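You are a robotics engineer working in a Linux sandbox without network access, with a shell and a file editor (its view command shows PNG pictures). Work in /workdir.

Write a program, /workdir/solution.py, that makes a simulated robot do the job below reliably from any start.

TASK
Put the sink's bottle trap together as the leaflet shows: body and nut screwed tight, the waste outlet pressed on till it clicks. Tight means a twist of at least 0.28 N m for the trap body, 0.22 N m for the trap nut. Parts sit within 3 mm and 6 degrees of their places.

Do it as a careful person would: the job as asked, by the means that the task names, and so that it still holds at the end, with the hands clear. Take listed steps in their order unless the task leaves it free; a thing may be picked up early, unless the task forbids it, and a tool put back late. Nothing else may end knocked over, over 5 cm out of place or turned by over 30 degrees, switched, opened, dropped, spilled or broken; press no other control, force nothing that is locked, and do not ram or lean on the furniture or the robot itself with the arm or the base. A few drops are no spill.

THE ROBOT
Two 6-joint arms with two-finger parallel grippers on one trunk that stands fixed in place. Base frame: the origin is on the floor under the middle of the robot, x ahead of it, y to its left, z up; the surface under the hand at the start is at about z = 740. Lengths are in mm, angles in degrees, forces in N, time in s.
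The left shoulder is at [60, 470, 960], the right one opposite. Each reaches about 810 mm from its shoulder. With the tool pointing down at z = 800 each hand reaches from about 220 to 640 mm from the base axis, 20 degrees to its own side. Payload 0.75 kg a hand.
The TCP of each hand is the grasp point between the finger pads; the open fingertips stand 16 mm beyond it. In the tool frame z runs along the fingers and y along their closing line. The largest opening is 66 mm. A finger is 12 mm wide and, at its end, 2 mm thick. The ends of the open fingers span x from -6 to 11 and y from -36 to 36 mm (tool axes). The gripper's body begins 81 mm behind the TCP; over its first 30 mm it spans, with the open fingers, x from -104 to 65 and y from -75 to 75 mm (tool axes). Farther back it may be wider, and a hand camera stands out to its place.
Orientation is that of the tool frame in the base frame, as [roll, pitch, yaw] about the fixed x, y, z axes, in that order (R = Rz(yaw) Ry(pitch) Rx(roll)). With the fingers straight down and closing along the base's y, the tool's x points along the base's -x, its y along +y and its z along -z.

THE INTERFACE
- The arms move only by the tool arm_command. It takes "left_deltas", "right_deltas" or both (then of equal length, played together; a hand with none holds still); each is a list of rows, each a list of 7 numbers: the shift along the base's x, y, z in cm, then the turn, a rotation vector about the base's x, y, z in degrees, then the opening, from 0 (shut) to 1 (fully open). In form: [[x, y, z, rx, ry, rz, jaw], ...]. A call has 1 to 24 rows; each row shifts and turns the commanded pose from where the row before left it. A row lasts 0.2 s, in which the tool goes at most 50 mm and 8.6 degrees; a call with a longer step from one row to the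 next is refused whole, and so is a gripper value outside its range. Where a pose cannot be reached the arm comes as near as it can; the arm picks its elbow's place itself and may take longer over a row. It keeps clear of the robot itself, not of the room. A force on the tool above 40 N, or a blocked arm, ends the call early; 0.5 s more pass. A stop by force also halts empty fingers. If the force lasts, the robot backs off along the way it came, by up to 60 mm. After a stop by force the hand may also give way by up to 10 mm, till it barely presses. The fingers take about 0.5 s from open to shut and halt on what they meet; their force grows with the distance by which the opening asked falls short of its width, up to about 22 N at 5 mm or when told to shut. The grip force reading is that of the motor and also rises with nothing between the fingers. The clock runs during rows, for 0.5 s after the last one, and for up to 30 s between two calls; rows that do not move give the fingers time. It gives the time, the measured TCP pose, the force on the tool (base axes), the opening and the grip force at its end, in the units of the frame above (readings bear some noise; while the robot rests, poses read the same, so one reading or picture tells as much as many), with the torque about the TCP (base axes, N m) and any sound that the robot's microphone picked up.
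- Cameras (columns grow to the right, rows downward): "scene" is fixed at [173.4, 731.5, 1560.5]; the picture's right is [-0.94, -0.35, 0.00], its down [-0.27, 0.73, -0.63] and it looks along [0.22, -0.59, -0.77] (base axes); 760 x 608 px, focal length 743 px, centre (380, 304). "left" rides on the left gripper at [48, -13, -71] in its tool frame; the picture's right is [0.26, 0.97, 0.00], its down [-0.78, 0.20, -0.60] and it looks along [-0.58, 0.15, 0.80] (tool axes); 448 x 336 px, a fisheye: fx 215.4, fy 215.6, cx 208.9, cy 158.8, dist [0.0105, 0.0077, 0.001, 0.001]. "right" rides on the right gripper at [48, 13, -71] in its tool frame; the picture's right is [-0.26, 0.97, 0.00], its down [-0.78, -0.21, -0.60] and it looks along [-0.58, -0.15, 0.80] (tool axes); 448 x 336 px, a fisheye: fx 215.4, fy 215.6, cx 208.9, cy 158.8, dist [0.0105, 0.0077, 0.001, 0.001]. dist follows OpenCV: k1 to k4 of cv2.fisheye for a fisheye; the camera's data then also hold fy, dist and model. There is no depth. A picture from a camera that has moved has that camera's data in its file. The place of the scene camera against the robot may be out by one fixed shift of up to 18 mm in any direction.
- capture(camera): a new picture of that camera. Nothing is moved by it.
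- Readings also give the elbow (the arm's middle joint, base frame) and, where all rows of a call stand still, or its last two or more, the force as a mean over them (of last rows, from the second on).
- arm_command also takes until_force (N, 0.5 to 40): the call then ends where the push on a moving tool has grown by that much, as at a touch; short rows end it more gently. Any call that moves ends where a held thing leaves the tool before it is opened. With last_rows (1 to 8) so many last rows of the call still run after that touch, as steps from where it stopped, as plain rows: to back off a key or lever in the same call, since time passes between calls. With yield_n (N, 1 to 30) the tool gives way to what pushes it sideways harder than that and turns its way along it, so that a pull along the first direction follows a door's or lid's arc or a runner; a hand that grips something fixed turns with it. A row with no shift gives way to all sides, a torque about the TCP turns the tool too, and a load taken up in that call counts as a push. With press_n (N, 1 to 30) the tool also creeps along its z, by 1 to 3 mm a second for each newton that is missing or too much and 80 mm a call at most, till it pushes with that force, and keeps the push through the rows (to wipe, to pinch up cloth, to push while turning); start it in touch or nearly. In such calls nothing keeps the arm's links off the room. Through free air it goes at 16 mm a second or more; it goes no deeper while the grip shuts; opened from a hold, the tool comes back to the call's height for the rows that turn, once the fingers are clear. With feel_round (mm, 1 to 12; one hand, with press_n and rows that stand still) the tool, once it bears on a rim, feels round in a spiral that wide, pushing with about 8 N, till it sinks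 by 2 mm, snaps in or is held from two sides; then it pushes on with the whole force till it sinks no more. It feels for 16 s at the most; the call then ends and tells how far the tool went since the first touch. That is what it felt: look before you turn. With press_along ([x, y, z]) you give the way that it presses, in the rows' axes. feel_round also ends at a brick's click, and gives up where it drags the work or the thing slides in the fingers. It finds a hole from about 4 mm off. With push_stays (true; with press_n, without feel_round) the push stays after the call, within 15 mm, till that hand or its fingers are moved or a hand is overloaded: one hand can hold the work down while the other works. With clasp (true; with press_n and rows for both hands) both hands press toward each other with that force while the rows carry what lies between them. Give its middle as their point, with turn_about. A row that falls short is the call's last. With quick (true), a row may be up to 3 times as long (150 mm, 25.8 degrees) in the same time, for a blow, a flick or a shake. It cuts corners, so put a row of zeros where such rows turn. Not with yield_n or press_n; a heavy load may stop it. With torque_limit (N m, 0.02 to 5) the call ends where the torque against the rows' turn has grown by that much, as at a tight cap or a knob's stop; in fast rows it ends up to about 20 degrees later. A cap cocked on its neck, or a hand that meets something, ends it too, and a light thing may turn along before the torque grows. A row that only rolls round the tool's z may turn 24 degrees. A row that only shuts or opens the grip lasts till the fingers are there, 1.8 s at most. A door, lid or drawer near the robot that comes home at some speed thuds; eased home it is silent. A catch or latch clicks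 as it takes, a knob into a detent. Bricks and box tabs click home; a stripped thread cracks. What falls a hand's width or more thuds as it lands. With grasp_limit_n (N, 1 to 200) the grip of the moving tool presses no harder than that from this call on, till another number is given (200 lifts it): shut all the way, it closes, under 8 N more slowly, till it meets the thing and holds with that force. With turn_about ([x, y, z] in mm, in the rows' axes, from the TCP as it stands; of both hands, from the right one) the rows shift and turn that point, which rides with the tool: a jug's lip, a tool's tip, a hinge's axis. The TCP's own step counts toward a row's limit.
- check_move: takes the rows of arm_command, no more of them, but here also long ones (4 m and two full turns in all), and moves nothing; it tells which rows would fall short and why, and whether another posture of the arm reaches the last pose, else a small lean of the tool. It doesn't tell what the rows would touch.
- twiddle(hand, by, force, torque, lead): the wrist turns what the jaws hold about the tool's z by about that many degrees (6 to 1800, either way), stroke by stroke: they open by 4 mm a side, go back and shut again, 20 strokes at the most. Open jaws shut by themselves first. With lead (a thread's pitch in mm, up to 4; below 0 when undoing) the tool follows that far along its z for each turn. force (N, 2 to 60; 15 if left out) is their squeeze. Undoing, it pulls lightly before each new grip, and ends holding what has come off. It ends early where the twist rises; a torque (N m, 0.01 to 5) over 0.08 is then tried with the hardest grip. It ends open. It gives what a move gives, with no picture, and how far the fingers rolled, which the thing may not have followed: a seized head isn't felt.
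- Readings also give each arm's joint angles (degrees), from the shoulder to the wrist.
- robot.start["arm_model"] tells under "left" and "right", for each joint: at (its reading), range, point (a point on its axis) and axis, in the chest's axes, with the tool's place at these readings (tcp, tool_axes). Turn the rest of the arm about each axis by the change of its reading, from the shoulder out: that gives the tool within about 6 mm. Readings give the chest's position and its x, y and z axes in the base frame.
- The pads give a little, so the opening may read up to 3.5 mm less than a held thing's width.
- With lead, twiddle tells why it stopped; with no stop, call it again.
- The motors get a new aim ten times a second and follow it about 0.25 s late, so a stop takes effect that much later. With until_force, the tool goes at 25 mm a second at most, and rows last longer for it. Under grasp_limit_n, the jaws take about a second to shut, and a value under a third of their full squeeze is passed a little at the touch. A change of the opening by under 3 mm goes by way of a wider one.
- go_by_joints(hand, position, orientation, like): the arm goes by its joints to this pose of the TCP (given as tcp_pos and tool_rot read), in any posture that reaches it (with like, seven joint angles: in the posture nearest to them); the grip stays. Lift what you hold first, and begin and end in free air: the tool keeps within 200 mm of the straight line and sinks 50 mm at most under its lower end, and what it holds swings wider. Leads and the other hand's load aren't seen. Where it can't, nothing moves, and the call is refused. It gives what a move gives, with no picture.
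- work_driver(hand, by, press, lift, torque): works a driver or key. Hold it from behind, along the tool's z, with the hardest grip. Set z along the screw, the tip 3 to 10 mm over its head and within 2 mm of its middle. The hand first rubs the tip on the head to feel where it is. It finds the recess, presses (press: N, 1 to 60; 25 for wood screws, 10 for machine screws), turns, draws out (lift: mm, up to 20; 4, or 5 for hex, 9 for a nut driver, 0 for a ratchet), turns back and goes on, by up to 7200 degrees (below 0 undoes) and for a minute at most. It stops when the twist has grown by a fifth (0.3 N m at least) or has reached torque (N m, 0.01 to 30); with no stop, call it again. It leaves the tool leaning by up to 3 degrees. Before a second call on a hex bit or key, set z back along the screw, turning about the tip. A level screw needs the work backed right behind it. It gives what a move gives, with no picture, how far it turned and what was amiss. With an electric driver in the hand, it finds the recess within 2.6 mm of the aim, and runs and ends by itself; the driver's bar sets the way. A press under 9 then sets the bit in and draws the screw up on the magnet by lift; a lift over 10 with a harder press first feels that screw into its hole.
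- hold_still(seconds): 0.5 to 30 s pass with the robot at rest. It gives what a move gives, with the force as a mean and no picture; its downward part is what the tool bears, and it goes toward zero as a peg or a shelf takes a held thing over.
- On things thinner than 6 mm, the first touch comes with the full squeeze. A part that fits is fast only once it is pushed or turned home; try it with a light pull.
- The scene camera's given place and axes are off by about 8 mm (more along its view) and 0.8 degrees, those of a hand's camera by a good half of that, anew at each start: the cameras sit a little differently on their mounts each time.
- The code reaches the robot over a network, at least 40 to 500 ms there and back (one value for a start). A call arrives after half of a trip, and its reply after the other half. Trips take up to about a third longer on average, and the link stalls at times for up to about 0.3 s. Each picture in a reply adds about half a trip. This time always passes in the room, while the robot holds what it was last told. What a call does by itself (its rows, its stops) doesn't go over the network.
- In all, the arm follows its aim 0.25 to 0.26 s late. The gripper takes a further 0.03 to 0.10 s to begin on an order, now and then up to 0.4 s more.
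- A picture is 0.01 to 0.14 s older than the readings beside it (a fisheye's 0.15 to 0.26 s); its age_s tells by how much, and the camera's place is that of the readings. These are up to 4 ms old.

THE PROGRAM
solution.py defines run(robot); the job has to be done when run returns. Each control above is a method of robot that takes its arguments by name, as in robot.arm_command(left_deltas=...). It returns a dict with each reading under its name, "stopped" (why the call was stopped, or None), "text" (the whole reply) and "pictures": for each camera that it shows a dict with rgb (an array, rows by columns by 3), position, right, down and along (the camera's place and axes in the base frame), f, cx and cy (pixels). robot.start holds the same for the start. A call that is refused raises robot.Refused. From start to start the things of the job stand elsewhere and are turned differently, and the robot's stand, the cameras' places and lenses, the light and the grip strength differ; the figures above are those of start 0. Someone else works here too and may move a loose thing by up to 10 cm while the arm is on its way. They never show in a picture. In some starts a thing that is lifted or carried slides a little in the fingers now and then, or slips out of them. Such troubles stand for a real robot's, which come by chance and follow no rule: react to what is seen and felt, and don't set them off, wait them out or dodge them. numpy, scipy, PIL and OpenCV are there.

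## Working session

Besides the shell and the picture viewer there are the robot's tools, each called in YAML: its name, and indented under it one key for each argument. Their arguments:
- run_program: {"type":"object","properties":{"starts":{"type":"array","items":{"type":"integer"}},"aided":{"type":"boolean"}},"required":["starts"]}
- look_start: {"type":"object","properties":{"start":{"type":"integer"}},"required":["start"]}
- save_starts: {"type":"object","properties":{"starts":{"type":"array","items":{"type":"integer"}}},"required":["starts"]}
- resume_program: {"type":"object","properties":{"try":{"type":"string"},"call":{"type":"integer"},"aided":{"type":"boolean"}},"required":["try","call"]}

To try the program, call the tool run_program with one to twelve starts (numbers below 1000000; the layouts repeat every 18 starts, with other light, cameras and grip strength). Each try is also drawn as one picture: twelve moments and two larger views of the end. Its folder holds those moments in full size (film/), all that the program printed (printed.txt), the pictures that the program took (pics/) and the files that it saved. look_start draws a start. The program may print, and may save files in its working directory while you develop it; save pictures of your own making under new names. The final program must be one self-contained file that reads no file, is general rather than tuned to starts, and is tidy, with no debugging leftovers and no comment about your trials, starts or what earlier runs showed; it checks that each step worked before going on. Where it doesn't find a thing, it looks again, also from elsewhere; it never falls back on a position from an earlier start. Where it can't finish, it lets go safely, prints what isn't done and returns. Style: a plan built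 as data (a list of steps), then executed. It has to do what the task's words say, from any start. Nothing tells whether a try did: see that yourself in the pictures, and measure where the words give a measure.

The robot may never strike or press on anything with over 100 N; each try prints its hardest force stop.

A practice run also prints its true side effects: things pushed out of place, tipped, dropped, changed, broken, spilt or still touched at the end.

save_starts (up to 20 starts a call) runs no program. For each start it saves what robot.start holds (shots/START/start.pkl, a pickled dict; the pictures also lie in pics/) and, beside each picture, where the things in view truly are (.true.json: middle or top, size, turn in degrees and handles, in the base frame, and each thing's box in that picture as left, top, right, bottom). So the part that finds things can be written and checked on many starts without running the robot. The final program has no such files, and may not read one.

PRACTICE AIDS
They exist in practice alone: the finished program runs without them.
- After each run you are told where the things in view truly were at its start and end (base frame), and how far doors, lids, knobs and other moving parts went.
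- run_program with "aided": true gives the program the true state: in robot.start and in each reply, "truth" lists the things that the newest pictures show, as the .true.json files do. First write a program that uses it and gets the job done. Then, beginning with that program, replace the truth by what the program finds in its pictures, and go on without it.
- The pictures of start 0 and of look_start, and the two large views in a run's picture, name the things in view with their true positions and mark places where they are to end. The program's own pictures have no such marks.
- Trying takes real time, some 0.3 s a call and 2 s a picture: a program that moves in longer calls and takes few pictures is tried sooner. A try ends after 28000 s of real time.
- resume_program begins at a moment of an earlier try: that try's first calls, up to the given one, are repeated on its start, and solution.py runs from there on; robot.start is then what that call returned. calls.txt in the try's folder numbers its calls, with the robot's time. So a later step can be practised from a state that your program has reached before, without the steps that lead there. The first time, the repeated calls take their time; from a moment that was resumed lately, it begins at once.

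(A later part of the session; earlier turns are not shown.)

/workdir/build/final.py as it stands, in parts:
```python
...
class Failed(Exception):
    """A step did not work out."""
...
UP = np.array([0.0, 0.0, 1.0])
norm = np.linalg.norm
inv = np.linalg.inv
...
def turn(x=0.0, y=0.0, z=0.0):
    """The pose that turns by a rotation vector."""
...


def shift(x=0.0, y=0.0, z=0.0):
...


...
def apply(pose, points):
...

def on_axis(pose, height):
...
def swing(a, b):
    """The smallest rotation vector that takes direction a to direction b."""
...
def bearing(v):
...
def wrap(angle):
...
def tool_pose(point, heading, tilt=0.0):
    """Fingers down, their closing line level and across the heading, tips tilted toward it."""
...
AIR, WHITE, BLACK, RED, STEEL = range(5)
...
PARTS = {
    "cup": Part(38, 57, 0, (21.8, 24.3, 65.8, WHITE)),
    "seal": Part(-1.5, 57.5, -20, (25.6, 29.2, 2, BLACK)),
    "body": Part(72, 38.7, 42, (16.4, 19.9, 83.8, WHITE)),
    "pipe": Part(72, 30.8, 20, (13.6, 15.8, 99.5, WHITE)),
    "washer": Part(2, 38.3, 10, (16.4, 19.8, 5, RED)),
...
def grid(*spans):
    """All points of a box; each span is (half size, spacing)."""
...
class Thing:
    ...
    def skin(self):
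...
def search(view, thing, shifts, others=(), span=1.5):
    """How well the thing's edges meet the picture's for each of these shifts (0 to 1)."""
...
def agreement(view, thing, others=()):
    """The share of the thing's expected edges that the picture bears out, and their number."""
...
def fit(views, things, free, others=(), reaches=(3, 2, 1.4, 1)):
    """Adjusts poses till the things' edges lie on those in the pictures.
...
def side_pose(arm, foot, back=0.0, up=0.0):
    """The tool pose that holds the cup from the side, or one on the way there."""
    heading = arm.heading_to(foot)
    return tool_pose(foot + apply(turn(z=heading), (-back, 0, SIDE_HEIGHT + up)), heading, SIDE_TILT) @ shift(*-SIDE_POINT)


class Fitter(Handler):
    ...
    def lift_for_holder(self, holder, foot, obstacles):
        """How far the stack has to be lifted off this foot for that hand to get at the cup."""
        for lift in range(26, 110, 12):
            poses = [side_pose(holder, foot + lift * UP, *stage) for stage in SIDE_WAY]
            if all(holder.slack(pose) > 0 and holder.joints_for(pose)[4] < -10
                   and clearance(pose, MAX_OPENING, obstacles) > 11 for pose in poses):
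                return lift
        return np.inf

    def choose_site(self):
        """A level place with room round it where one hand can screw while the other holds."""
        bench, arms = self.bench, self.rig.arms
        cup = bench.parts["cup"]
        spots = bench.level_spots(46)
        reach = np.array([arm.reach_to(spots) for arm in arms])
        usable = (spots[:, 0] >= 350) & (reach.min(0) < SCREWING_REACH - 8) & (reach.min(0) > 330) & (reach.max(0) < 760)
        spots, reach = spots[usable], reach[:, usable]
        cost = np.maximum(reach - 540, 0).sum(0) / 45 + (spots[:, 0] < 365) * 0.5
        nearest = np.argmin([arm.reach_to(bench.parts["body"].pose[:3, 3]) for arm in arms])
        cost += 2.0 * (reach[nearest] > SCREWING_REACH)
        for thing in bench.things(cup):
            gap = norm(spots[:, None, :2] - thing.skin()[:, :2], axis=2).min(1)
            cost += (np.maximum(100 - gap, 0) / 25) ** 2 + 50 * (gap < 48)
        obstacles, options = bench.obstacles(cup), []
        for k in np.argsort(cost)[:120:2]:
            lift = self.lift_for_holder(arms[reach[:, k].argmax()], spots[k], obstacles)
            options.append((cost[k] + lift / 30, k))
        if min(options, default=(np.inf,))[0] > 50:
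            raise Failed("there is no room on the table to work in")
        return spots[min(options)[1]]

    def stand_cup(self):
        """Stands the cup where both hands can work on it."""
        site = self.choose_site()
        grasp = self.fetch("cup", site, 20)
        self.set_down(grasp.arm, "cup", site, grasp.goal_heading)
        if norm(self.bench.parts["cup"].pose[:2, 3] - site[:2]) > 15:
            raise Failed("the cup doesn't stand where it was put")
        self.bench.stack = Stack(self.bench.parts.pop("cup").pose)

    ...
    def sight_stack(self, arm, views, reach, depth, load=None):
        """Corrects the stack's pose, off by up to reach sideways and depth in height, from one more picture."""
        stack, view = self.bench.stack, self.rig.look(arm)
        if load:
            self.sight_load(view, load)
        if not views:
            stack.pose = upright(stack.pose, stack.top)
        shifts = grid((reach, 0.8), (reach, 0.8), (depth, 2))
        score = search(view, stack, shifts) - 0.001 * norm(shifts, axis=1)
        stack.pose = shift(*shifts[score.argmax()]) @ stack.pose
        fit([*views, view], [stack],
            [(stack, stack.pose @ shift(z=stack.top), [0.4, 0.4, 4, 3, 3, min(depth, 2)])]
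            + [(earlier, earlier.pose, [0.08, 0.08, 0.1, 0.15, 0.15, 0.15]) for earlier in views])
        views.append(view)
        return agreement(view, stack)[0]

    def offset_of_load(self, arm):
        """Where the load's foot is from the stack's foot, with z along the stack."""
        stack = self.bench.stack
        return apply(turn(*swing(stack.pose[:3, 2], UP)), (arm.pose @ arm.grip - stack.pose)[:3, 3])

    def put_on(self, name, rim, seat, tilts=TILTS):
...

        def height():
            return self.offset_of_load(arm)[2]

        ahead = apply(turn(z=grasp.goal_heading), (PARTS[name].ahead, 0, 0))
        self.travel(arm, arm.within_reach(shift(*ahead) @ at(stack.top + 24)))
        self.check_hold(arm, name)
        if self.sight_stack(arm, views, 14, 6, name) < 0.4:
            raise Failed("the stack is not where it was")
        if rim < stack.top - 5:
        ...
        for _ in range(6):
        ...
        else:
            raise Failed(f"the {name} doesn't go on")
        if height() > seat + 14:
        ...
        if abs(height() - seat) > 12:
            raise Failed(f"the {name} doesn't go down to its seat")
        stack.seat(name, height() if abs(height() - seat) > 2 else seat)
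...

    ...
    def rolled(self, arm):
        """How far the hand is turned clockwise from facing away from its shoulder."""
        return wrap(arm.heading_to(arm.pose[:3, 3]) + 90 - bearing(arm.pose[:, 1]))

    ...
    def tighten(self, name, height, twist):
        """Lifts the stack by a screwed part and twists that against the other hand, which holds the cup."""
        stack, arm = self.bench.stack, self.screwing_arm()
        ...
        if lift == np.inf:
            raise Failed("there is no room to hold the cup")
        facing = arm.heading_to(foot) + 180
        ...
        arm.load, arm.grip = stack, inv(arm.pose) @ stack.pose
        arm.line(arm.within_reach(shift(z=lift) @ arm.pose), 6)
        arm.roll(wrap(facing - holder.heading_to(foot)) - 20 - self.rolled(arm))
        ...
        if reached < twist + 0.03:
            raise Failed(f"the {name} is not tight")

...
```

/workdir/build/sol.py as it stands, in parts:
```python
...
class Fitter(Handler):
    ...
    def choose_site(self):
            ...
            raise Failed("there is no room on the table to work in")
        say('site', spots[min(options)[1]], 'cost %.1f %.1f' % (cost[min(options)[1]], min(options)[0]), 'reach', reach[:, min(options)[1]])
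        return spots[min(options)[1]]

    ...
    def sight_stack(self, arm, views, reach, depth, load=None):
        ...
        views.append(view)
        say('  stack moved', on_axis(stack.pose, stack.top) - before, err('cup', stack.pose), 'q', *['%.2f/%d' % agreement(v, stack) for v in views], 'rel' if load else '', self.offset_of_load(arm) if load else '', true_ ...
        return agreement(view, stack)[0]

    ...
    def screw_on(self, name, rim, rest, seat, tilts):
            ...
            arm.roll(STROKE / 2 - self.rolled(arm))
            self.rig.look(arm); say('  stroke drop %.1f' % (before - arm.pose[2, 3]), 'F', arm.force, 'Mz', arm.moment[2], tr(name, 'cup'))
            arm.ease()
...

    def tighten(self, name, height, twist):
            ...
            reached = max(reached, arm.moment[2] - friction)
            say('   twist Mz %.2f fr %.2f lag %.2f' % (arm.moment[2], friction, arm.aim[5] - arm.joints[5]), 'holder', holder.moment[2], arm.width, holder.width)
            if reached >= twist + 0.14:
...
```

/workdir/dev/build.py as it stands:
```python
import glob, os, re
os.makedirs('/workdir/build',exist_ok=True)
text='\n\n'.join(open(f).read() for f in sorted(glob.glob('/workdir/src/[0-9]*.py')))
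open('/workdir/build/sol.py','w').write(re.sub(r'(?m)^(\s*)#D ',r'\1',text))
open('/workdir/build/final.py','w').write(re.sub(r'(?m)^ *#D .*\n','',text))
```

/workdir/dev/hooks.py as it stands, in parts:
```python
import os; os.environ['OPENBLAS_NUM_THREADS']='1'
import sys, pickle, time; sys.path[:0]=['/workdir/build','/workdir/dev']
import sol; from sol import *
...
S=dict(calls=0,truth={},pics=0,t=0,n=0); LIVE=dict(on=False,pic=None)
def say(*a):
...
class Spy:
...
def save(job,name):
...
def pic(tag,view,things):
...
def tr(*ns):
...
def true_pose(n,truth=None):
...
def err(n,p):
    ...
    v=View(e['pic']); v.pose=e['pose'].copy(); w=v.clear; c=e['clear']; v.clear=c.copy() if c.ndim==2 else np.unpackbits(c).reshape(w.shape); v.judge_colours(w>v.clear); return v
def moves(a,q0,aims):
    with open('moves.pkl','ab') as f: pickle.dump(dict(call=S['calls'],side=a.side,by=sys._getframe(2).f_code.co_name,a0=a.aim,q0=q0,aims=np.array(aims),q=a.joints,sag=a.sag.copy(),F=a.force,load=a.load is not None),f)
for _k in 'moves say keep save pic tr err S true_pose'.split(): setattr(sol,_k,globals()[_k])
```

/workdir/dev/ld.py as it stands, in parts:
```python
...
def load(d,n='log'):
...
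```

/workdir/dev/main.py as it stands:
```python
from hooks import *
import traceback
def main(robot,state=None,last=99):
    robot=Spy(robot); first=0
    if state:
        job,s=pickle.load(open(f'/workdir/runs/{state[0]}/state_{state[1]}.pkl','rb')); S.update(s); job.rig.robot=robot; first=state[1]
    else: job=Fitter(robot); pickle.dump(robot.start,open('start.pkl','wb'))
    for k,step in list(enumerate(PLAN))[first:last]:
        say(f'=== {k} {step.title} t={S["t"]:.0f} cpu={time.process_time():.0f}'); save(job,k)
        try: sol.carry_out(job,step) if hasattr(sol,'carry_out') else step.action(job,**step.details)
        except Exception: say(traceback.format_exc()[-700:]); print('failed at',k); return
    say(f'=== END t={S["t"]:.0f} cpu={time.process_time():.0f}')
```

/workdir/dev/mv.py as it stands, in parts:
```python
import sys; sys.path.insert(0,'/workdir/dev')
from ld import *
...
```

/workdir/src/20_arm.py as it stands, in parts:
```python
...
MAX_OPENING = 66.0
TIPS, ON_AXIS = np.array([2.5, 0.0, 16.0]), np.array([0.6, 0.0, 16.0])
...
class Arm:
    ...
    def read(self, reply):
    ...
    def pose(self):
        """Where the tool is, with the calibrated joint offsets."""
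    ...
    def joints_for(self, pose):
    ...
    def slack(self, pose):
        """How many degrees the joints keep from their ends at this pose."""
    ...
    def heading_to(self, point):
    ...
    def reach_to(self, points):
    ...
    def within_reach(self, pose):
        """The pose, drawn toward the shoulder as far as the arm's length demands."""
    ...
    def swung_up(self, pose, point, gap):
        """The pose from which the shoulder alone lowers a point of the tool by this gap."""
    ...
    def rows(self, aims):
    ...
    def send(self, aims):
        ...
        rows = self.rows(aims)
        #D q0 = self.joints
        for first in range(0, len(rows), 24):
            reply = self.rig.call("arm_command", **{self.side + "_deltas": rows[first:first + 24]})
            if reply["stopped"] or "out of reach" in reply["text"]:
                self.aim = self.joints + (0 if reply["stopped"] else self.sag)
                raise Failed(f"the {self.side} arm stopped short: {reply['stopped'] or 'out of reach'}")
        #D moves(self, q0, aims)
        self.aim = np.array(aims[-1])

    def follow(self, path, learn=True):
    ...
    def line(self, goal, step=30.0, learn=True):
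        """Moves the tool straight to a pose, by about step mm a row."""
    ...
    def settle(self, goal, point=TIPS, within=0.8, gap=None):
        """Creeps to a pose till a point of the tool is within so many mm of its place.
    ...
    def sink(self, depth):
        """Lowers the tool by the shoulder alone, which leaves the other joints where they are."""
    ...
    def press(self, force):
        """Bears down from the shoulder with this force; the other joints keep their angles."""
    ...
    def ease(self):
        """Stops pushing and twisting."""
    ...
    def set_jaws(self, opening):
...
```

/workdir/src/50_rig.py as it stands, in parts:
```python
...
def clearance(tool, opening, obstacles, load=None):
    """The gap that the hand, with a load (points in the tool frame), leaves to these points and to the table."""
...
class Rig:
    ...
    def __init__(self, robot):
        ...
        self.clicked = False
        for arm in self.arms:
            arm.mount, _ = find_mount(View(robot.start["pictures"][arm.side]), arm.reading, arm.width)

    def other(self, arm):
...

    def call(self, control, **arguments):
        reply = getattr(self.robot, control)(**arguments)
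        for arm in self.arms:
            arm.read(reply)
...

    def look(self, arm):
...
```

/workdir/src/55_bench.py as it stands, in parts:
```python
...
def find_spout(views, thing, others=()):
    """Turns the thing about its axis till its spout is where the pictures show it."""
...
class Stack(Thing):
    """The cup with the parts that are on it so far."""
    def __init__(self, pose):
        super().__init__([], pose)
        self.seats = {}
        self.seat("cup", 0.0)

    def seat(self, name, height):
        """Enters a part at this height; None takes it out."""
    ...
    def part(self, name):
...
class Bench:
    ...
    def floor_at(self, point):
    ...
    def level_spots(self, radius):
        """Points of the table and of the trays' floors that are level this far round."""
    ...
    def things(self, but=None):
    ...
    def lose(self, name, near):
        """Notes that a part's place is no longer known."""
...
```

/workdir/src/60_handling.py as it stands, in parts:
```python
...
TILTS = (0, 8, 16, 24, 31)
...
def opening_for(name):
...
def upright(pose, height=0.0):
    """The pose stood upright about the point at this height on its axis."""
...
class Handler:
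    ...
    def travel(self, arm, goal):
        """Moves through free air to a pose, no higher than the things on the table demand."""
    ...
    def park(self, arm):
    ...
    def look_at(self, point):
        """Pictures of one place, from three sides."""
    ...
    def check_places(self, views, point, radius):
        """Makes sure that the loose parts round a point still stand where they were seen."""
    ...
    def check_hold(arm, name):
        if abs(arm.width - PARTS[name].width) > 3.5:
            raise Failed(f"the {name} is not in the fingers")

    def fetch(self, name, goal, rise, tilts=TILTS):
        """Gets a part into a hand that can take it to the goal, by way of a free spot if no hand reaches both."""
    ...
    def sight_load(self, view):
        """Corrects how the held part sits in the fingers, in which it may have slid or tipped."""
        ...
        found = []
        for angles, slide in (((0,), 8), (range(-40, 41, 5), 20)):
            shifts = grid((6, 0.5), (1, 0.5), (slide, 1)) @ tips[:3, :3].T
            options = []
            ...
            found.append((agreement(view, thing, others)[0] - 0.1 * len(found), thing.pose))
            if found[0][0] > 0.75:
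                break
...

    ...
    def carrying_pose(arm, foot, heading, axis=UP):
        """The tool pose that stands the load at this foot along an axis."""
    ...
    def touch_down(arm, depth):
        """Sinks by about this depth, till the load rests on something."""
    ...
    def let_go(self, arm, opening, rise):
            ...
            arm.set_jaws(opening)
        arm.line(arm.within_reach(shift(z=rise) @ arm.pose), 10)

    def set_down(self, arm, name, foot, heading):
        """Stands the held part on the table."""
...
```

```bash
cd /workdir && cat > src/70_assembly.py <<'EOF'
# ---------------------------------------------------------------- putting the trap together

SCREWING_REACH = 562.0
STROKE, STROKE_LEAD = 320.0, 2.7
SIDE_TILT, SIDE_HEIGHT, SIDE_POINT = 74.0, 33.0, np.array([2.5, 0.0, 7.0])
SIDE_WAY = ((70, 90), (60, 20), (36, 4), (0, 0))


def side_pose(arm, foot, back=0.0, up=0.0):
    """The tool pose that holds the cup from the side, or one on the way there."""
    heading = arm.heading_to(foot)
    point = foot + apply(turn(z=heading), (-back, 0, SIDE_HEIGHT + up))
    return tool_pose(point, heading, SIDE_TILT) @ shift(*-SIDE_POINT)


def lift_for_holder(holder, foot, obstacles):
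    """How far the stack has to be lifted off this foot for that hand to get at the cup."""
    for lift in range(26, 135, 12):
        poses = [side_pose(holder, foot + lift * UP, *stage) for stage in SIDE_WAY]
        if all(holder.slack(pose) > 0 and holder.joints_for(pose)[4] < -10
               and clearance(pose, MAX_OPENING, obstacles) > 11 for pose in poses):
            return lift
    return np.inf


def rolled(arm):
    """How far the hand is turned clockwise from facing away from its shoulder."""
    return wrap(arm.heading_to(arm.pose[:3, 3]) + 90 - bearing(arm.pose[:, 1]))


class Fitter(Handler):
    """The steps of the job. Each can be tried again after clear_hands."""

    def choose_site(self, cup):
        """A level place with room round it where one hand can screw while the other holds."""
        bench, arms = self.bench, self.rig.arms
        spots = bench.level_spots(46)
        reach = np.array([arm.reach_to(spots) for arm in arms])
        usable = (spots[:, 0] >= 350) & (reach.min(0) < SCREWING_REACH - 8) & (reach.min(0) > 330) & (reach.max(0) < 760)
        spots, reach = spots[usable], reach[:, usable]
        cost = np.maximum(reach - 540, 0).sum(0) / 45 + (spots[:, 0] < 365) * 0.5
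        if "body" in bench.parts:
            nearest = np.argmin([arm.reach_to(bench.parts["body"].pose[:3, 3]) for arm in arms])
            cost += 2.0 * (reach[nearest] > SCREWING_REACH)
        for thing in bench.things(cup):
            gap = norm(spots[:, None, :2] - thing.skin()[:, :2], axis=2).min(1)
            cost += (np.maximum(100 - gap, 0) / 25) ** 2 + 50 * (gap < 48)
        obstacles, options = bench.obstacles(cup), []
        for k in np.argsort(cost)[:120:2]:
            options.append((cost[k] + lift_for_holder(arms[reach[:, k].argmax()], spots[k], obstacles) / 30, k))
        if min(options, default=(np.inf,))[0] > 50:
            raise Failed("there is no room on the table to work in")
        #D say('site', spots[min(options)[1]], 'cost %.1f %.1f' % (cost[min(options)[1]], min(options)[0]), 'reach', reach[:, min(options)[1]])
        return spots[min(options)[1]]

    def stand_cup(self):
        """Stands the cup where both hands can work on it."""
        bench = self.bench
        site = self.choose_site(bench.parts.get("cup"))
        grasp = self.fetch("cup", site, 20)
        self.set_down(grasp.arm, "cup", site, grasp.goal_heading)
        if "cup" in bench.lost or norm(bench.parts["cup"].pose[:2, 3] - site[:2]) > 15:
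            raise Failed("the cup doesn't stand where it was put")
        bench.stack = Stack(bench.parts.pop("cup").pose)

    def sight_stack(self, arm, views, reach, depth, turned=False):
        """Corrects the stack's pose, off by up to reach sideways and depth in height, from one more picture."""
        stack, view = self.bench.stack, self.rig.look(arm)
        if arm.load:
            self.sight_load(view)
        before = stack.pose
        if not views:
            stack.pose = upright(stack.pose, stack.top)
        shifts = grid((reach, 0.8), (reach, 0.8), (depth, 2))
        score = search(view, stack, shifts) - 0.001 * norm(shifts, axis=1)
        stack.pose = shift(*shifts[score.argmax()]) @ stack.pose
        if turned and "body" in stack.seats:
            find_spout([*views, view], stack)
        fit([*views, view], [stack],
            [(stack, stack.pose @ shift(z=stack.top), [0.4, 0.4, 4, 3, 3, min(depth, 2)])]
            + [(earlier, earlier.pose, [0.08, 0.08, 0.1, 0.15, 0.15, 0.15]) for earlier in views])
        views.append(view)
        #D say('  stack moved', on_axis(stack.pose, stack.top) - on_axis(before, stack.top), err('cup', stack.pose), 'q', *['%.2f/%d' % agreement(v, stack) for v in views], *(['rel', self.offset_of_load(arm), rel(self, arm)] if arm.load else [])); pic('stack', view, [stack, *view.around])
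        stack.astray = len(views) == 1 and agreement(view, stack)[0] < 0.36
        if stack.astray:
            stack.pose = before
            raise Failed("the stack is not where it was")

    def find_stack(self):
        """Looks for a stack that has gone astray and, if need be, takes it back to a place to work at."""
        stack = self.bench.stack
        last = self.bench.floor_at(stack.pose[:3, 3])
        stack.pose = shift(*last)
        shifts, score = grid((130, 2), (130, 2), (0, 1)), np.zeros((131, 131))
        for view in self.look_at(last + stack.top * UP):
            score += cv2.dilate(search(view, stack, shifts, span=2).reshape(score.shape), np.ones((3, 3)))
        stack.pose = shift(*self.bench.floor_at(last + shifts[score.argmax()]))
        #D say('  stack found', stack.pose[:3, 3], score.max(), err('cup', stack.pose))
        arm, _ = self.inspect_stack()
        if norm(stack.pose[:2, 3] - last[:2]) > 25:
            site = self.choose_site(stack)
            name = max(stack.fastened, key=stack.seats.get)
            self.lift_stack(arm, name, PARTS[name].grip, 20)
            self.travel(arm, self.carrying_pose(arm, site + 20 * UP, arm.heading_to(site)))
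            self.lower_stack(arm, site)

    def inspect_stack(self):
        """Brings the hand that screws over the stack and looks at it from all sides; gives that arm and its views."""
        stack, views = self.bench.stack, []
        arm = min(self.rig.arms, key=lambda arm: arm.reach_to(stack.pose[:3, 3]))
        self.park(self.rig.other(arm))
        arm.opening = MAX_OPENING
        for roll in (120, 0, -120):
            self.travel(arm, arm.within_reach(self.axis_pose(arm, stack.top + 14, roll)))
            self.sight_stack(arm, views, 2 if views else 14, 1 if views else 6, turned=True)
        return arm, views

    def offset_of_load(self, arm):
        """Where the load's foot is from the stack's foot, with z along the stack."""
        stack = self.bench.stack
        return apply(turn(*swing(stack.pose[:3, 2], UP)), (arm.pose @ arm.grip - stack.pose)[:3, 3])

    def sits(self, name, views):
        """Whether one of these pictures shows the part at its seat."""
        stack = self.bench.stack
        seen = [agreement(view, stack.part(name), [stack]) for view in views]
        #D say('  sits', name, *['%.2f/%d' % s for s in seen], tr(name, 'cup'))
        return any(share > (0.45 if PARTS[name].ring[3] == STEEL else 0.6) and count > 15 for share, count in seen)

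    def fell_on(self, name, seat):
        """Whether a part that was lost near the stack has come to rest at its seat."""
        stack = self.bench.stack
        if name in self.bench.lost and norm(self.bench.lost[name] - stack.pose[:3, 3]) < 30:
            stack.seat(name, seat)
            try:
                if self.sits(name, self.inspect_stack()[1]):
                    del self.bench.lost[name]
            finally:
                stack.seat(name, None if name in self.bench.lost else seat)
        return name in stack.seats

    def put_on(self, name, rim, seat, tilts=TILTS):
        """Fetches a part, leads its foot past a rim and lowers it onto its seat; gives the arm, still holding."""
        stack = self.bench.stack
        grasp = self.fetch(name, on_axis(stack.pose, seat), stack.top - seat + 22, tilts)
        arm, views = grasp.arm, []

        def at(height):
            return self.carrying_pose(arm, on_axis(stack.pose, height), grasp.goal_heading, stack.pose[:3, 2])

        def height():
            return self.offset_of_load(arm)[2]

        ahead = apply(turn(z=grasp.goal_heading), (PARTS[name].ahead, 0, 0))
        self.travel(arm, arm.within_reach(shift(*ahead) @ at(stack.top + 24)))
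        self.check_hold(arm, name)
        self.sight_stack(arm, views, 14, 6)
        if rim < stack.top - 5:
            arm.line(at(stack.top + 10), 8)
            self.sight_stack(arm, views, 2, 1)
            arm.settle(at(stack.top + 8), arm.grip[:3, 3], 1.5)
        for _ in range(5):
            arm.line(arm.swung_up(at(rim - 1), arm.grip[:3, 3], 14), 6)
            self.sight_stack(arm, views, 2 if views else 8, 1)
            arm.sink(height() - rim - 6)
            arm.settle(at(rim - 1), arm.grip[:3, 3], 1.0, gap=5)
            self.sight_stack(arm, views, 0, 1)
            arm.settle(at(rim - 1), arm.grip[:3, 3], 0.6, gap=5)
            #D say('  hover', self.offset_of_load(arm))
            arm.sink(height() - rim + 6)
            #D say('  entered', self.offset_of_load(arm), 'rim', rim, 'F', arm.force)
            if height() < max(rim - 3.5, seat + 2):
                break
            arm.sink(3)
            #D say('  AGAIN', self.offset_of_load(arm), 'F', arm.force); pic('again', self.rig.look(arm), [stack])
            if height() < rim - 3.5:
                break
            views = []
        else:
            raise Failed(f"the {name} doesn't go on")
        if height() > seat + 14:
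            arm.line(at(seat + 9), 4, learn=False)
            #D say('  down', self.offset_of_load(arm), 'F', arm.force)
        for _ in range(3):
            if height() > seat + 3:
                arm.settle(at(seat), arm.grip[:3, 3], 1.5, gap=height() - seat)
            self.touch_down(arm, min(height() - seat, 10))
            #D say('  seated', self.offset_of_load(arm), 'F', arm.force, tr(name, 'cup'))
            if height() < seat + 3.5:
                stack.seat(name, seat)
                del self.bench.parts[name]
                arm.load = None
                return arm
        raise Failed(f"the {name} doesn't go down to its seat")

    def leave_stack(self, arm, name):
        """Lets go of a part on the stack and looks whether it stays at its seat."""
        stack, views = self.bench.stack, []
        self.let_go(arm, opening_for(name), self.depth_in_stack(arm))
        arm.set_jaws(MAX_OPENING)
        self.sight_stack(arm, views, 10, 0.5)
        if not self.sits(name, views):
            stack.seat(name, None)
            self.bench.lose(name, stack.pose[:3, 3])
            raise Failed(f"the {name} is not seen at its seat")

    def depth_in_stack(self, arm):
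        """How far the hand has to rise for its fingers and its load to be clear of the stack."""
        stack = self.bench.stack
        lowest = min([apply(arm.pose, TIPS)] + ([(arm.pose @ arm.grip)[:3, 3]] if arm.load else []), key=lambda p: p[2])
        if stack is None or norm(lowest[:2] - stack.pose[:2, 3]) > 70:
            return 0.0
        return max(on_axis(stack.pose, stack.top + 14)[2] - lowest[2], 0)

    def insert(self, name, rim, seat):
        """Lays a loose part on the stack."""
        if not self.fell_on(name, seat):
            self.leave_stack(self.put_on(name, rim, seat), name)

    def press_on(self, name, rim, rest, seat):
        """Sets a part on the stack and presses it, harder and harder, till it clicks."""
        stack = self.bench.stack
        self.rig.clicked &= name not in self.bench.parts
        arm = self.take_over(name) if self.fell_on(name, rest) else self.put_on(name, rim, rest)
        for force in (8, 12, 17, 24):
            arm.press(force)
            #D say('  pressed', force, self.rig.clicked, arm.force, tr(name, 'pipe', 'cup'))
            if self.rig.clicked:
                stack.seat(name, seat)
                stack.fastened.add(name)
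                return self.leave_stack(arm, name)
        raise Failed(f"the {name} doesn't click")

    def axis_pose(self, arm, height, roll, point=ON_AXIS):
        """The tool along the stack's axis with a point of its fingers at this height and the wrist rolled that far."""
        stack = self.bench.stack
        return (shift(*on_axis(stack.pose, height)) @ turn(*swing(UP, stack.pose[:3, 2]))
                @ tool_pose((0, 0, 0), arm.heading_to(stack.pose[:3, 3]) - roll) @ shift(*-point))

    def grip_from_above(self, arm, name, height, point=ON_AXIS):
        """Grips a part of the stack this high over its own foot."""
        height += self.bench.stack.seats[name]
        arm.line(self.axis_pose(arm, height + 0.5, rolled(arm), point), 6)
        arm.settle(self.axis_pose(arm, height, rolled(arm), point), point, 1.1)
        arm.set_jaws(0)
        #D say('  gripped', name, arm.width, 'miss', apply(inv(arm.pose), on_axis(self.bench.stack.pose, height)) - point)
        if arm.width < PARTS[name].width - 3.5:
            raise Failed(f"the {name} is not in the fingers")

    def take_over(self, name):
        """Grips a part of the stack along its axis; gives the arm."""
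        arm, _ = self.inspect_stack()
        arm.roll(-STROKE / 2 - rolled(arm))
        self.grip_from_above(arm, name, PARTS[name].grip)
        return arm

    def screw_on(self, name, rim, rest, seat, tilts):
        """Sets a part on its thread and turns it down."""
        arm = None if self.fell_on(name, rest) else self.put_on(name, rim, rest, tilts)
        if arm and arm.pose[2, 2] > -0.997:
            self.leave_stack(arm, name)
            arm = None
        self.run_down(arm or self.take_over(name), name, seat)

    def run_down(self, arm, name, seat):
        """Turns the gripped part, stroke by stroke, till it sinks no more; pressing keeps the cup from turning along."""
        stack = self.bench.stack
        for stroke in range(9):
            if stroke:
                self.grip_from_above(arm, name, PARTS[name].grip)
            arm.press(14)
            before = arm.pose[2, 3]
            arm.roll(STROKE / 2 - rolled(arm))
            drop = np.clip(before - arm.pose[2, 3], 0, STROKE_LEAD)
            #D say('  stroke drop %.1f' % (before - arm.pose[2, 3]), 'F', arm.force, 'Mz', arm.moment[2], 'w', arm.width, tr(name, 'cup'))
            stack.seat(name, max(seat, stack.seats[name] - drop))
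            self.let_go(arm, MAX_OPENING, 0)
            stack.pose = shift(*(apply(arm.pose, ON_AXIS) - stack.pose[:3, 3])[:2]) @ upright(stack.pose)
            if drop < 1.5 and stack.seats[name] < seat + (2.5 if stroke > 4 else 0.5):
                stack.seat(name, seat)
                stack.fastened.add(name)
                return arm.line(arm.within_reach(shift(z=self.depth_in_stack(arm)) @ arm.pose), 10)
            arm.roll(-STROKE / 2 - rolled(arm))
            self.sight_stack(arm, [], 4, 0.3, turned=True)
        raise Failed(f"the {name} doesn't run down its thread")

    def lift_stack(self, arm, name, height, lift):
        """Lifts the stack by a fastened part, with the fingers clear of the spout."""
        stack = self.bench.stack
        facing = arm.heading_to(stack.pose[:3, 3]) + 180
        arm.roll(np.clip(wrap(facing - bearing(stack.pose[:, 0])), -168, 168) - rolled(arm))
        self.sight_stack(arm, [], 2, 0.5)
        self.grip_from_above(arm, name, height, TIPS)
        arm.load, arm.grip, arm.origin = stack, inv(arm.pose) @ stack.pose, (stack.pose[:3, 3].copy(), None)
        arm.line(arm.within_reach(shift(z=lift) @ arm.pose), 6)

    def lower_stack(self, arm, foot):
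        stack = self.bench.stack
        arm.line(shift(*foot + 6 * UP - (arm.pose @ arm.grip)[:3, 3]) @ arm.pose, 5)
        self.touch_down(arm, 5)
        self.let_go(arm, MAX_OPENING, stack.top + 14 - apply(inv(arm.grip), TIPS)[2])
        self.sight_stack(arm, [], 8, 6)

    def tighten(self, name, height, twist):
        """Lifts the stack by a screwed part and twists that against the other hand, which holds the cup."""
        stack = self.bench.stack
        if name not in stack.fastened:
            self.run_down(self.take_over(name), name, stack.seats[name])
        arm, views = self.inspect_stack()
        holder, foot = self.rig.other(arm), stack.pose[:3, 3].copy()
        self.check_places(views, side_pose(holder, foot, 100)[:3, 3], 200)
        lift = lift_for_holder(holder, self.bench.floor_at(foot), self.bench.obstacles(stack))
        #D say('  lift', lift, 'spout', err('body', stack.pose @ shift(z=56)))
        if lift == np.inf:
            raise Failed("there is no room to hold the cup")
        self.park(holder)
        self.travel(arm, self.axis_pose(arm, stack.top + 14, -120))
        self.lift_stack(arm, name, height, lift)
        arm.roll(wrap(arm.heading_to(foot) + 180 - holder.heading_to(foot)) - 20 - rolled(arm))
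        arm.roll(8)
        friction = arm.moment[2]
        stack.pose = arm.pose @ arm.grip
        self.hold_cup(holder)
        reached = self.twist(arm, friction, twist + 0.13)
        #D self.rig.look(holder); say('  twisted %.2f' % reached, tr(name, 'body', 'cup'))
        self.release_cup(holder)
        self.lower_stack(arm, foot)
        if reached < twist / 2:
            stack.fastened.remove(name)
        if reached < twist + 0.03:
            raise Failed(f"the {name} is not tight")

    @staticmethod
    def twist(arm, friction, goal):
        """Twists up to a torque, or till the fingers slip; gives the greatest torque beyond the wrist's friction."""
        torques, width = [], arm.width
        for _ in range(25):
            arm.roll(2.5)
            torques.append(arm.moment[2] - friction)
            #D h = arm.rig.other(arm); say('   twist Mz %.2f fr %.2f lag %.2f' % (arm.moment[2], friction, arm.aim[5] - arm.joints[5]), 'holder', h.moment[2], arm.width, h.width)
            slipping = max(torques) > goal / 2 and np.argmax(torques) < len(torques) - 2
            if torques[-1] >= goal or slipping or arm.width < width - 0.8:
                break
        arm.ease()
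        return max(torques)

    def hold_cup(self, arm):
        stack, views = self.bench.stack, []
        arm.opening = MAX_OPENING
        self.travel(arm, side_pose(arm, stack.pose[:3, 3], *SIDE_WAY[0]))
        for stage in SIDE_WAY[1:-1]:
            arm.line(side_pose(arm, stack.pose[:3, 3], *stage), 12)
            self.sight_stack(arm, views, 3 if views else 14, 2 if views else 14)
        arm.settle(side_pose(arm, stack.pose[:3, 3], *SIDE_WAY[-2]), SIDE_POINT, 1.5)
        arm.line(side_pose(arm, stack.pose[:3, 3]), 6)
        arm.settle(side_pose(arm, stack.pose[:3, 3]), SIDE_POINT, 1.2)
        arm.set_jaws(0)
        #D say('  holder', arm.width, arm.force)
        self.check_hold(arm, "cup")

    def release_cup(self, arm):
        foot = self.bench.stack.pose[:3, 3]
        self.let_go(arm, MAX_OPENING, 0)
        for stage in SIDE_WAY[1::-1]:
            arm.line(side_pose(arm, foot, *stage), 10)
        self.park(arm)

    def clear_hands(self):
        """Gets both hands empty and out of the way, whatever they were at."""
        for arm in sorted(self.rig.arms, key=lambda arm: -arm.pose[2, 2]):
            if arm.pose[2, 2] > -0.5:
                self.release_cup(arm)
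            elif arm.load:
                self.put_back(arm)
            else:
                self.let_go(arm, MAX_OPENING, self.depth_in_stack(arm) if self.bench else 0)
            self.park(arm)

    def put_back(self, arm):
        """Puts the load back where it was taken from, or notes where the hand lost it."""
        bench, (foot, heading), held = self.bench, arm.origin, 5 < arm.width < MAX_OPENING - 3
        name = next((name for name, thing in bench.parts.items() if thing is arm.load), None)
        if not name and held:
            self.lower_stack(arm, foot)
        elif not name:
            self.let_go(arm, MAX_OPENING, bench.stack.top + 14 - apply(inv(arm.grip), TIPS)[2])
            bench.stack.pose, bench.stack.astray = shift(*foot), True
        elif held:
            arm.line(arm.within_reach(shift(z=self.depth_in_stack(arm)) @ arm.pose), 5)
            self.set_down(arm, name, foot, heading)
        else:
            bench.lose(name, apply(arm.pose, TIPS))
            self.let_go(arm, MAX_OPENING, self.depth_in_stack(arm))
EOF
cat > src/90_plan.py <<'EOF'
# ---------------------------------------------------------------- the plan

# Heights are those of the part's foot over the cup's: where it meets the rim, rests at first and sits in the end.
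Step = namedtuple("Step", "title action details")
PLAN = [
    Step("find the parts", Fitter.survey, {}),
    Step("stand the cup ready", Fitter.stand_cup, {}),
    Step("lay the seal on the cup", Fitter.insert, dict(name="seal", rim=66, seat=52)),
    Step("screw the body on", Fitter.screw_on, dict(name="body", rim=66, rest=64.5, seat=56, tilts=(0,))),
    Step("tighten the body", Fitter.tighten, dict(name="body", height=50, twist=0.28)),
    Step("put the pipe in", Fitter.insert, dict(name="pipe", rim=140, seat=96)),
    Step("slide the washer down the pipe", Fitter.insert, dict(name="washer", rim=196, seat=140)),
    Step("screw the nut on", Fitter.screw_on, dict(name="nut", rim=175, rest=136.5, seat=129, tilts=TILTS)),
    Step("tighten the nut", Fitter.tighten, dict(name="nut", height=9, twist=0.22)),
    Step("press the outlet on", Fitter.press_on, dict(name="outlet", rim=196, rest=184, seat=180)),
    Step("put the sieve in", Fitter.insert, dict(name="sieve", rim=222, seat=200)),
]
ATTEMPTS = 4


def clear_hands(fitter):
    for _ in range(ATTEMPTS):
        try:
            return fitter.clear_hands()
        except Failed as trouble:
            print(f"While clearing the hands: {trouble}.")
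            #D say('TROUBLE clearing', trouble)


def carry_out(fitter, step):
    """Tries a step till it has worked, with the hands cleared in between; tells whether it has."""
    for _ in range(ATTEMPTS):
        try:
            if fitter.bench and fitter.bench.stack and fitter.bench.stack.astray:
                fitter.find_stack()
            step.action(fitter, **step.details)
            return True
        except Failed as trouble:
            print(f"While trying to {step.title}: {trouble}.")
            #D say('TROUBLE', trouble); save(fitter, 'c%d' % S['calls'])
            clear_hands(fitter)
    return False


def run(robot):
    fitter = Fitter(robot)
    for number, step in enumerate(PLAN):
        if not carry_out(fitter, step):
            print("Not done:", "; ".join(step.title for step in PLAN[number:]) + ".")
            return
    clear_hands(fitter)
    print("The bottle trap is put together.")
EOF
python3 - <<'EOF'
def sub(f,a,b,n=1):
    t=open(f).read(); assert t.count(a)>=1,(f,a); open(f,'w').write(t.replace(a,b) if n==0 else t.replace(a,b,n))
import os; os.chdir('/workdir')
open('dev/ed.py','w').write('''import os; os.chdir('/workdir')
def sub(f,a,b,n=1):
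    t=open(f).read(); assert t.count(a)>=1,(f,a); open(f,'w').write(t.replace(a,b) if n==0 else t.replace(a,b,n))
def between(f,a,b,new):
    t=open(f).read(); i=t.index(a); j=t.index(b,i) if b else len(t); open(f,'w').write(t[:i]+new+t[j:])
''')
sub('src/55_bench.py','''        self.seats = {}
        self.seat("cup", 0.0)''','''        self.seats, self.fastened, self.astray = {}, {"cup"}, False
        self.seat("cup", 0.0)''')
sub('src/50_rig.py','''        reply = getattr(self.robot, control)(**arguments)
''','''        try:
            reply = self.robot.arm_command(**{arm.side + "_deltas": rows})
        except self.robot.Refused as refusal:
            raise Failed(f"the {arm.side} arm refused a move: {refusal}")
''')
sub('src/50_rig.py','def call(self, control, **arguments):','def command(self, arm, rows):')
sub('src/50_rig.py','''        for arm in self.arms:
            arm.read(reply)''','''        for each in self.arms:
            each.read(reply)''')
sub('src/20_arm.py','''            reply = self.rig.call("arm_command", **{self.side + "_deltas": rows[first:first + 24]})
''','''            reply = self.rig.command(self, rows[first:first + 24])
            self.aim = np.array(aims[:first + 24][-1])
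''')
sub('src/20_arm.py','''        #D moves(self, q0, aims)
        self.aim = np.array(aims[-1])
''','''        #D moves(self, q0, aims, a0)
''')
sub('src/20_arm.py','#D q0 = self.joints','#D q0, a0 = self.joints, self.aim')
sub('dev/hooks.py','def moves(a,q0,aims):','def moves(a,q0,aims,a0):')
sub('dev/hooks.py','a0=a.aim','a0=a0')
sub('dev/hooks.py',"for _k in 'moves","""def rel(job,arm):
    n=next((n for n,t in job.bench.parts.items() if t is arm.load),None)
    return true_pose(n)[:3,3]-true_pose('cup')[:3,3] if n in S['truth'] and 'cup' in S['truth'] else ''
for _k in 'rel moves""")
sub('src/60_handling.py','''        arm.line(arm.within_reach(shift(z=rise) @ arm.pose), 10)

    def set_down''','''        self.rise(arm, rise)

    @staticmethod
    def rise(arm, height, step=10):
        if height > 0:
            arm.line(arm.within_reach(shift(z=height) @ arm.pose), step)

    def set_down''')
f='src/70_assembly.py'
sub(f,'return arm.line(arm.within_reach(shift(z=self.depth_in_stack(arm)) @ arm.pose), 10)','return self.rise(arm, self.depth_in_stack(arm))')
sub(f,'arm.line(arm.within_reach(shift(z=lift) @ arm.pose), 6)','self.rise(arm, lift, 6)')
sub(f,'arm.line(arm.within_reach(shift(z=self.depth_in_stack(arm)) @ arm.pose), 5)','self.rise(arm, self.depth_in_stack(arm), 5)')
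open('dev/main.py','w').write('''from hooks import *
import traceback
sol.print=lambda *a:None
def main(robot,state=None,last=99,first=None,prep=None):
    robot=Spy(robot)
    if state:
        job,s=pickle.load(open(f'/workdir/runs/{state[0]}/state_{state[1]}.pkl','rb')); S.update(s); job.rig.robot=robot; first=S['step'] if first is None else first
    else: job=Fitter(robot); pickle.dump(robot.start,open('start.pkl','wb'))
    try:
        if prep: prep(job)
        if state and str(state[1])[0]=='c': sol.clear_hands(job)
        for k,step in list(enumerate(PLAN))[first:last]:
            S['step']=k; say(f'=== {k} {step.title} t={S["t"]:.0f} cpu={time.process_time():.0f}'); save(job,k)
            if not sol.carry_out(job,step): say('GAVE UP'); print('gave up at',k); return
        sol.clear_hands(job)
    except Exception: say('CRASH',traceback.format_exc()[-700:]); print('crashed'); return
    say(f'=== END t={S["t"]:.0f} cpu={time.process_time():.0f}')
''')
EOF
python3 dev/build.py && python3 -m pyflakes build/final.py 2>&1 | head; cat dev/sv.py dev/t6.py
```

```text
python3.13: No module named pyflakes
from hooks import *
from ld import *
from layouts import layout
STARTS=[18,19,21,23,25,26,28,29,30,31,34,35]
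class Fake:
    def __init__(s,start): s.start=start
    def capture(s,camera): return {'pictures':{camera:s.pic}}
def survey_views(s):
    d=f'/workdir/runs/017_start{s}'; r=Fake(pickle.load(open(d+'/start.pkl','rb'))); g=Rig(r); out=[]
    for e in load(d):
        for a,q,w in zip(g.arms,e['joints'],e['width']): a.joints,a.width=q,w
        r.pic=e['pic']; out.append(g.look(g.arms[e['cam']=='right']))
    return g,out,e['truth']
from sv import *
from multiprocessing import Pool
def job(s):
    g,V,T=survey_views(s); S['truth']=T; LIVE['quiet']=1; calibrate(g.arms,V,plain_sightings(V)); B=Bench(V); B.find(V,PARTS,.6)
    E={n:th.pose[:2,3]-true_pose(n)[:2,3] for n,th in B.parts.items()}; m=np.median(list(E.values()),0)
    out=f"{s} missing {set(PARTS)-set(E)} gauge {m} worst {max(norm(e-m) for e in E.values()):.1f} spout {err('body',B.parts['body'].pose)[-4:]} trays"
    for k,h in enumerate(B.tray_headings):
        c=FLOOR[B.tray==k+1].mean(0)[:2]; t=min((T['trayL'],T['trayR']),key=lambda t:norm(c-t['centre'][:2])); out+=f" {c-m-t['centre'][:2]} {wrap(2*(h-t['yaw']))/2:.0f} {(B.tray==k+1).sum()*CELL**2/np.prod(t['size'][:2]):.2f}"
    im=np.dstack([(B.tray>0)*200,B.table*60,B.table*120]).astype(np.uint8)
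    for p in B.obstacles(): im[cell_of(p)]=255
    for p in B.level_spots(45): im[cell_of(p)]=(0,255,0)
    pickle.dump(B,open(f'/tmp/bench{s}.pkl','wb'))
    return out,im[::-1,::-1][:,30:-50]
if __name__=='__main__':
    R=Pool(2).map(job,STARTS); print(*[r[0] for r in R],sep='\n'); ims=[r[1] for r in R]
    cv2.imwrite('../view/s.png',np.vstack([np.hstack(ims[i:i+4]) for i in range(0,12,4)]))
```

```bash
cd /workdir && grep -h "  load" runs/019_start*/dbg.txt | awk '{n=$3; q=$(NF-1); a[n]=a[n]" "q} END{for(k in a) print k,a[k]}' | cut -c1-150; python3 - <<'EOF'
import sys; sys.path.insert(0,'/workdir/dev')
from ed import *
f='src/60_handling.py'
sub(f,'''        for angles, slide in (((0,), 8), (range(-40, 41, 5), 20)):
            shifts = grid((6, 0.5), (1, 0.5), (slide, 1)) @ tips[:3, :3].T''','''        for angles, slide, step in (((0,), 8, 0.5), (range(-40, 41, 5), 20, 1)):
            shifts = grid((6, step), (1, step), (slide, 2 * step)) @ tips[:3, :3].T''')
EOF
python3 dev/build.py; cat > dev/lint.py <<'EOF'
import ast,builtins,sys,re
src=open('/workdir/build/final.py').read(); T=ast.parse(src)
defs={n.name for n in ast.walk(T) if isinstance(n,(ast.FunctionDef,ast.ClassDef))}|{t.id for n in T.body if isinstance(n,ast.Assign) for x in n.targets for t in ast.walk(x) if isinstance(t,ast.Name)}
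print('unused',[d for d in defs if len(re.findall(r'\b'+d+r'\b',src))<2 and d not in('run','__init__')])
import symtable
def walk(t):
    for s in t.get_symbols():
        if s.is_global() and s.is_referenced() and s.get_name() not in G and not hasattr(builtins,s.get_name()): print('undefined',t.get_name(),s.get_name())
        if t.get_type()=='function' and s.is_local() and not s.is_referenced() and not s.is_parameter() and s.get_name()!='_' and not any(s.get_name() in c.get_identifiers() for c in t.get_children()): print('unused local',t.get_name(),s.get_name())
    for c in t.get_children(): walk(c)
t=symtable.symtable(src,'f','exec'); G={s.get_name() for s in t.get_symbols() if s.is_assigned() or s.is_imported()}; walk(t)
print('long',[i+1 for i,l in enumerate(src.split('\n')) if len(l)>120], 'lines',src.count('\n'))
EOF
python3 dev/lint.py
```

```text
sieve  0.69 0.73 0.73
pipe  0.82 0.78 0.82 0.84 0.88 0.84 0.84
nut  0.70 0.70 0.73 0.68 0.75 0.75 0.71 0.79
washer  0.84 0.87 0.85 0.85 0.86 0.87 0.87
body  0.73 0.73 0.74 0.83 0.82 0.85 0.74 0.80 0.75
outlet  0.69 0.70 0.68
seal  0.87 0.91 0.91 0.83 0.90 0.88 0.95 0.96 0.96
unused []
unused local plain_sightings name
unused local residuals places
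undefined top self
unused local sits stack
long [223, 507, 741, 894, 1369, 1585] lines 1759
```

```bash
cd /workdir && sed -i 's/if found\[0\]\[0\] > 0.75:/if found[0][0] > 0.67:/' src/60_handling.py && python3 dev/build.py && df -h /workdir | tail -1 && du -sh runs | tail -1
```

```text
/dev/vda        252G  2.5G   79G   4% /
917M	runs
```

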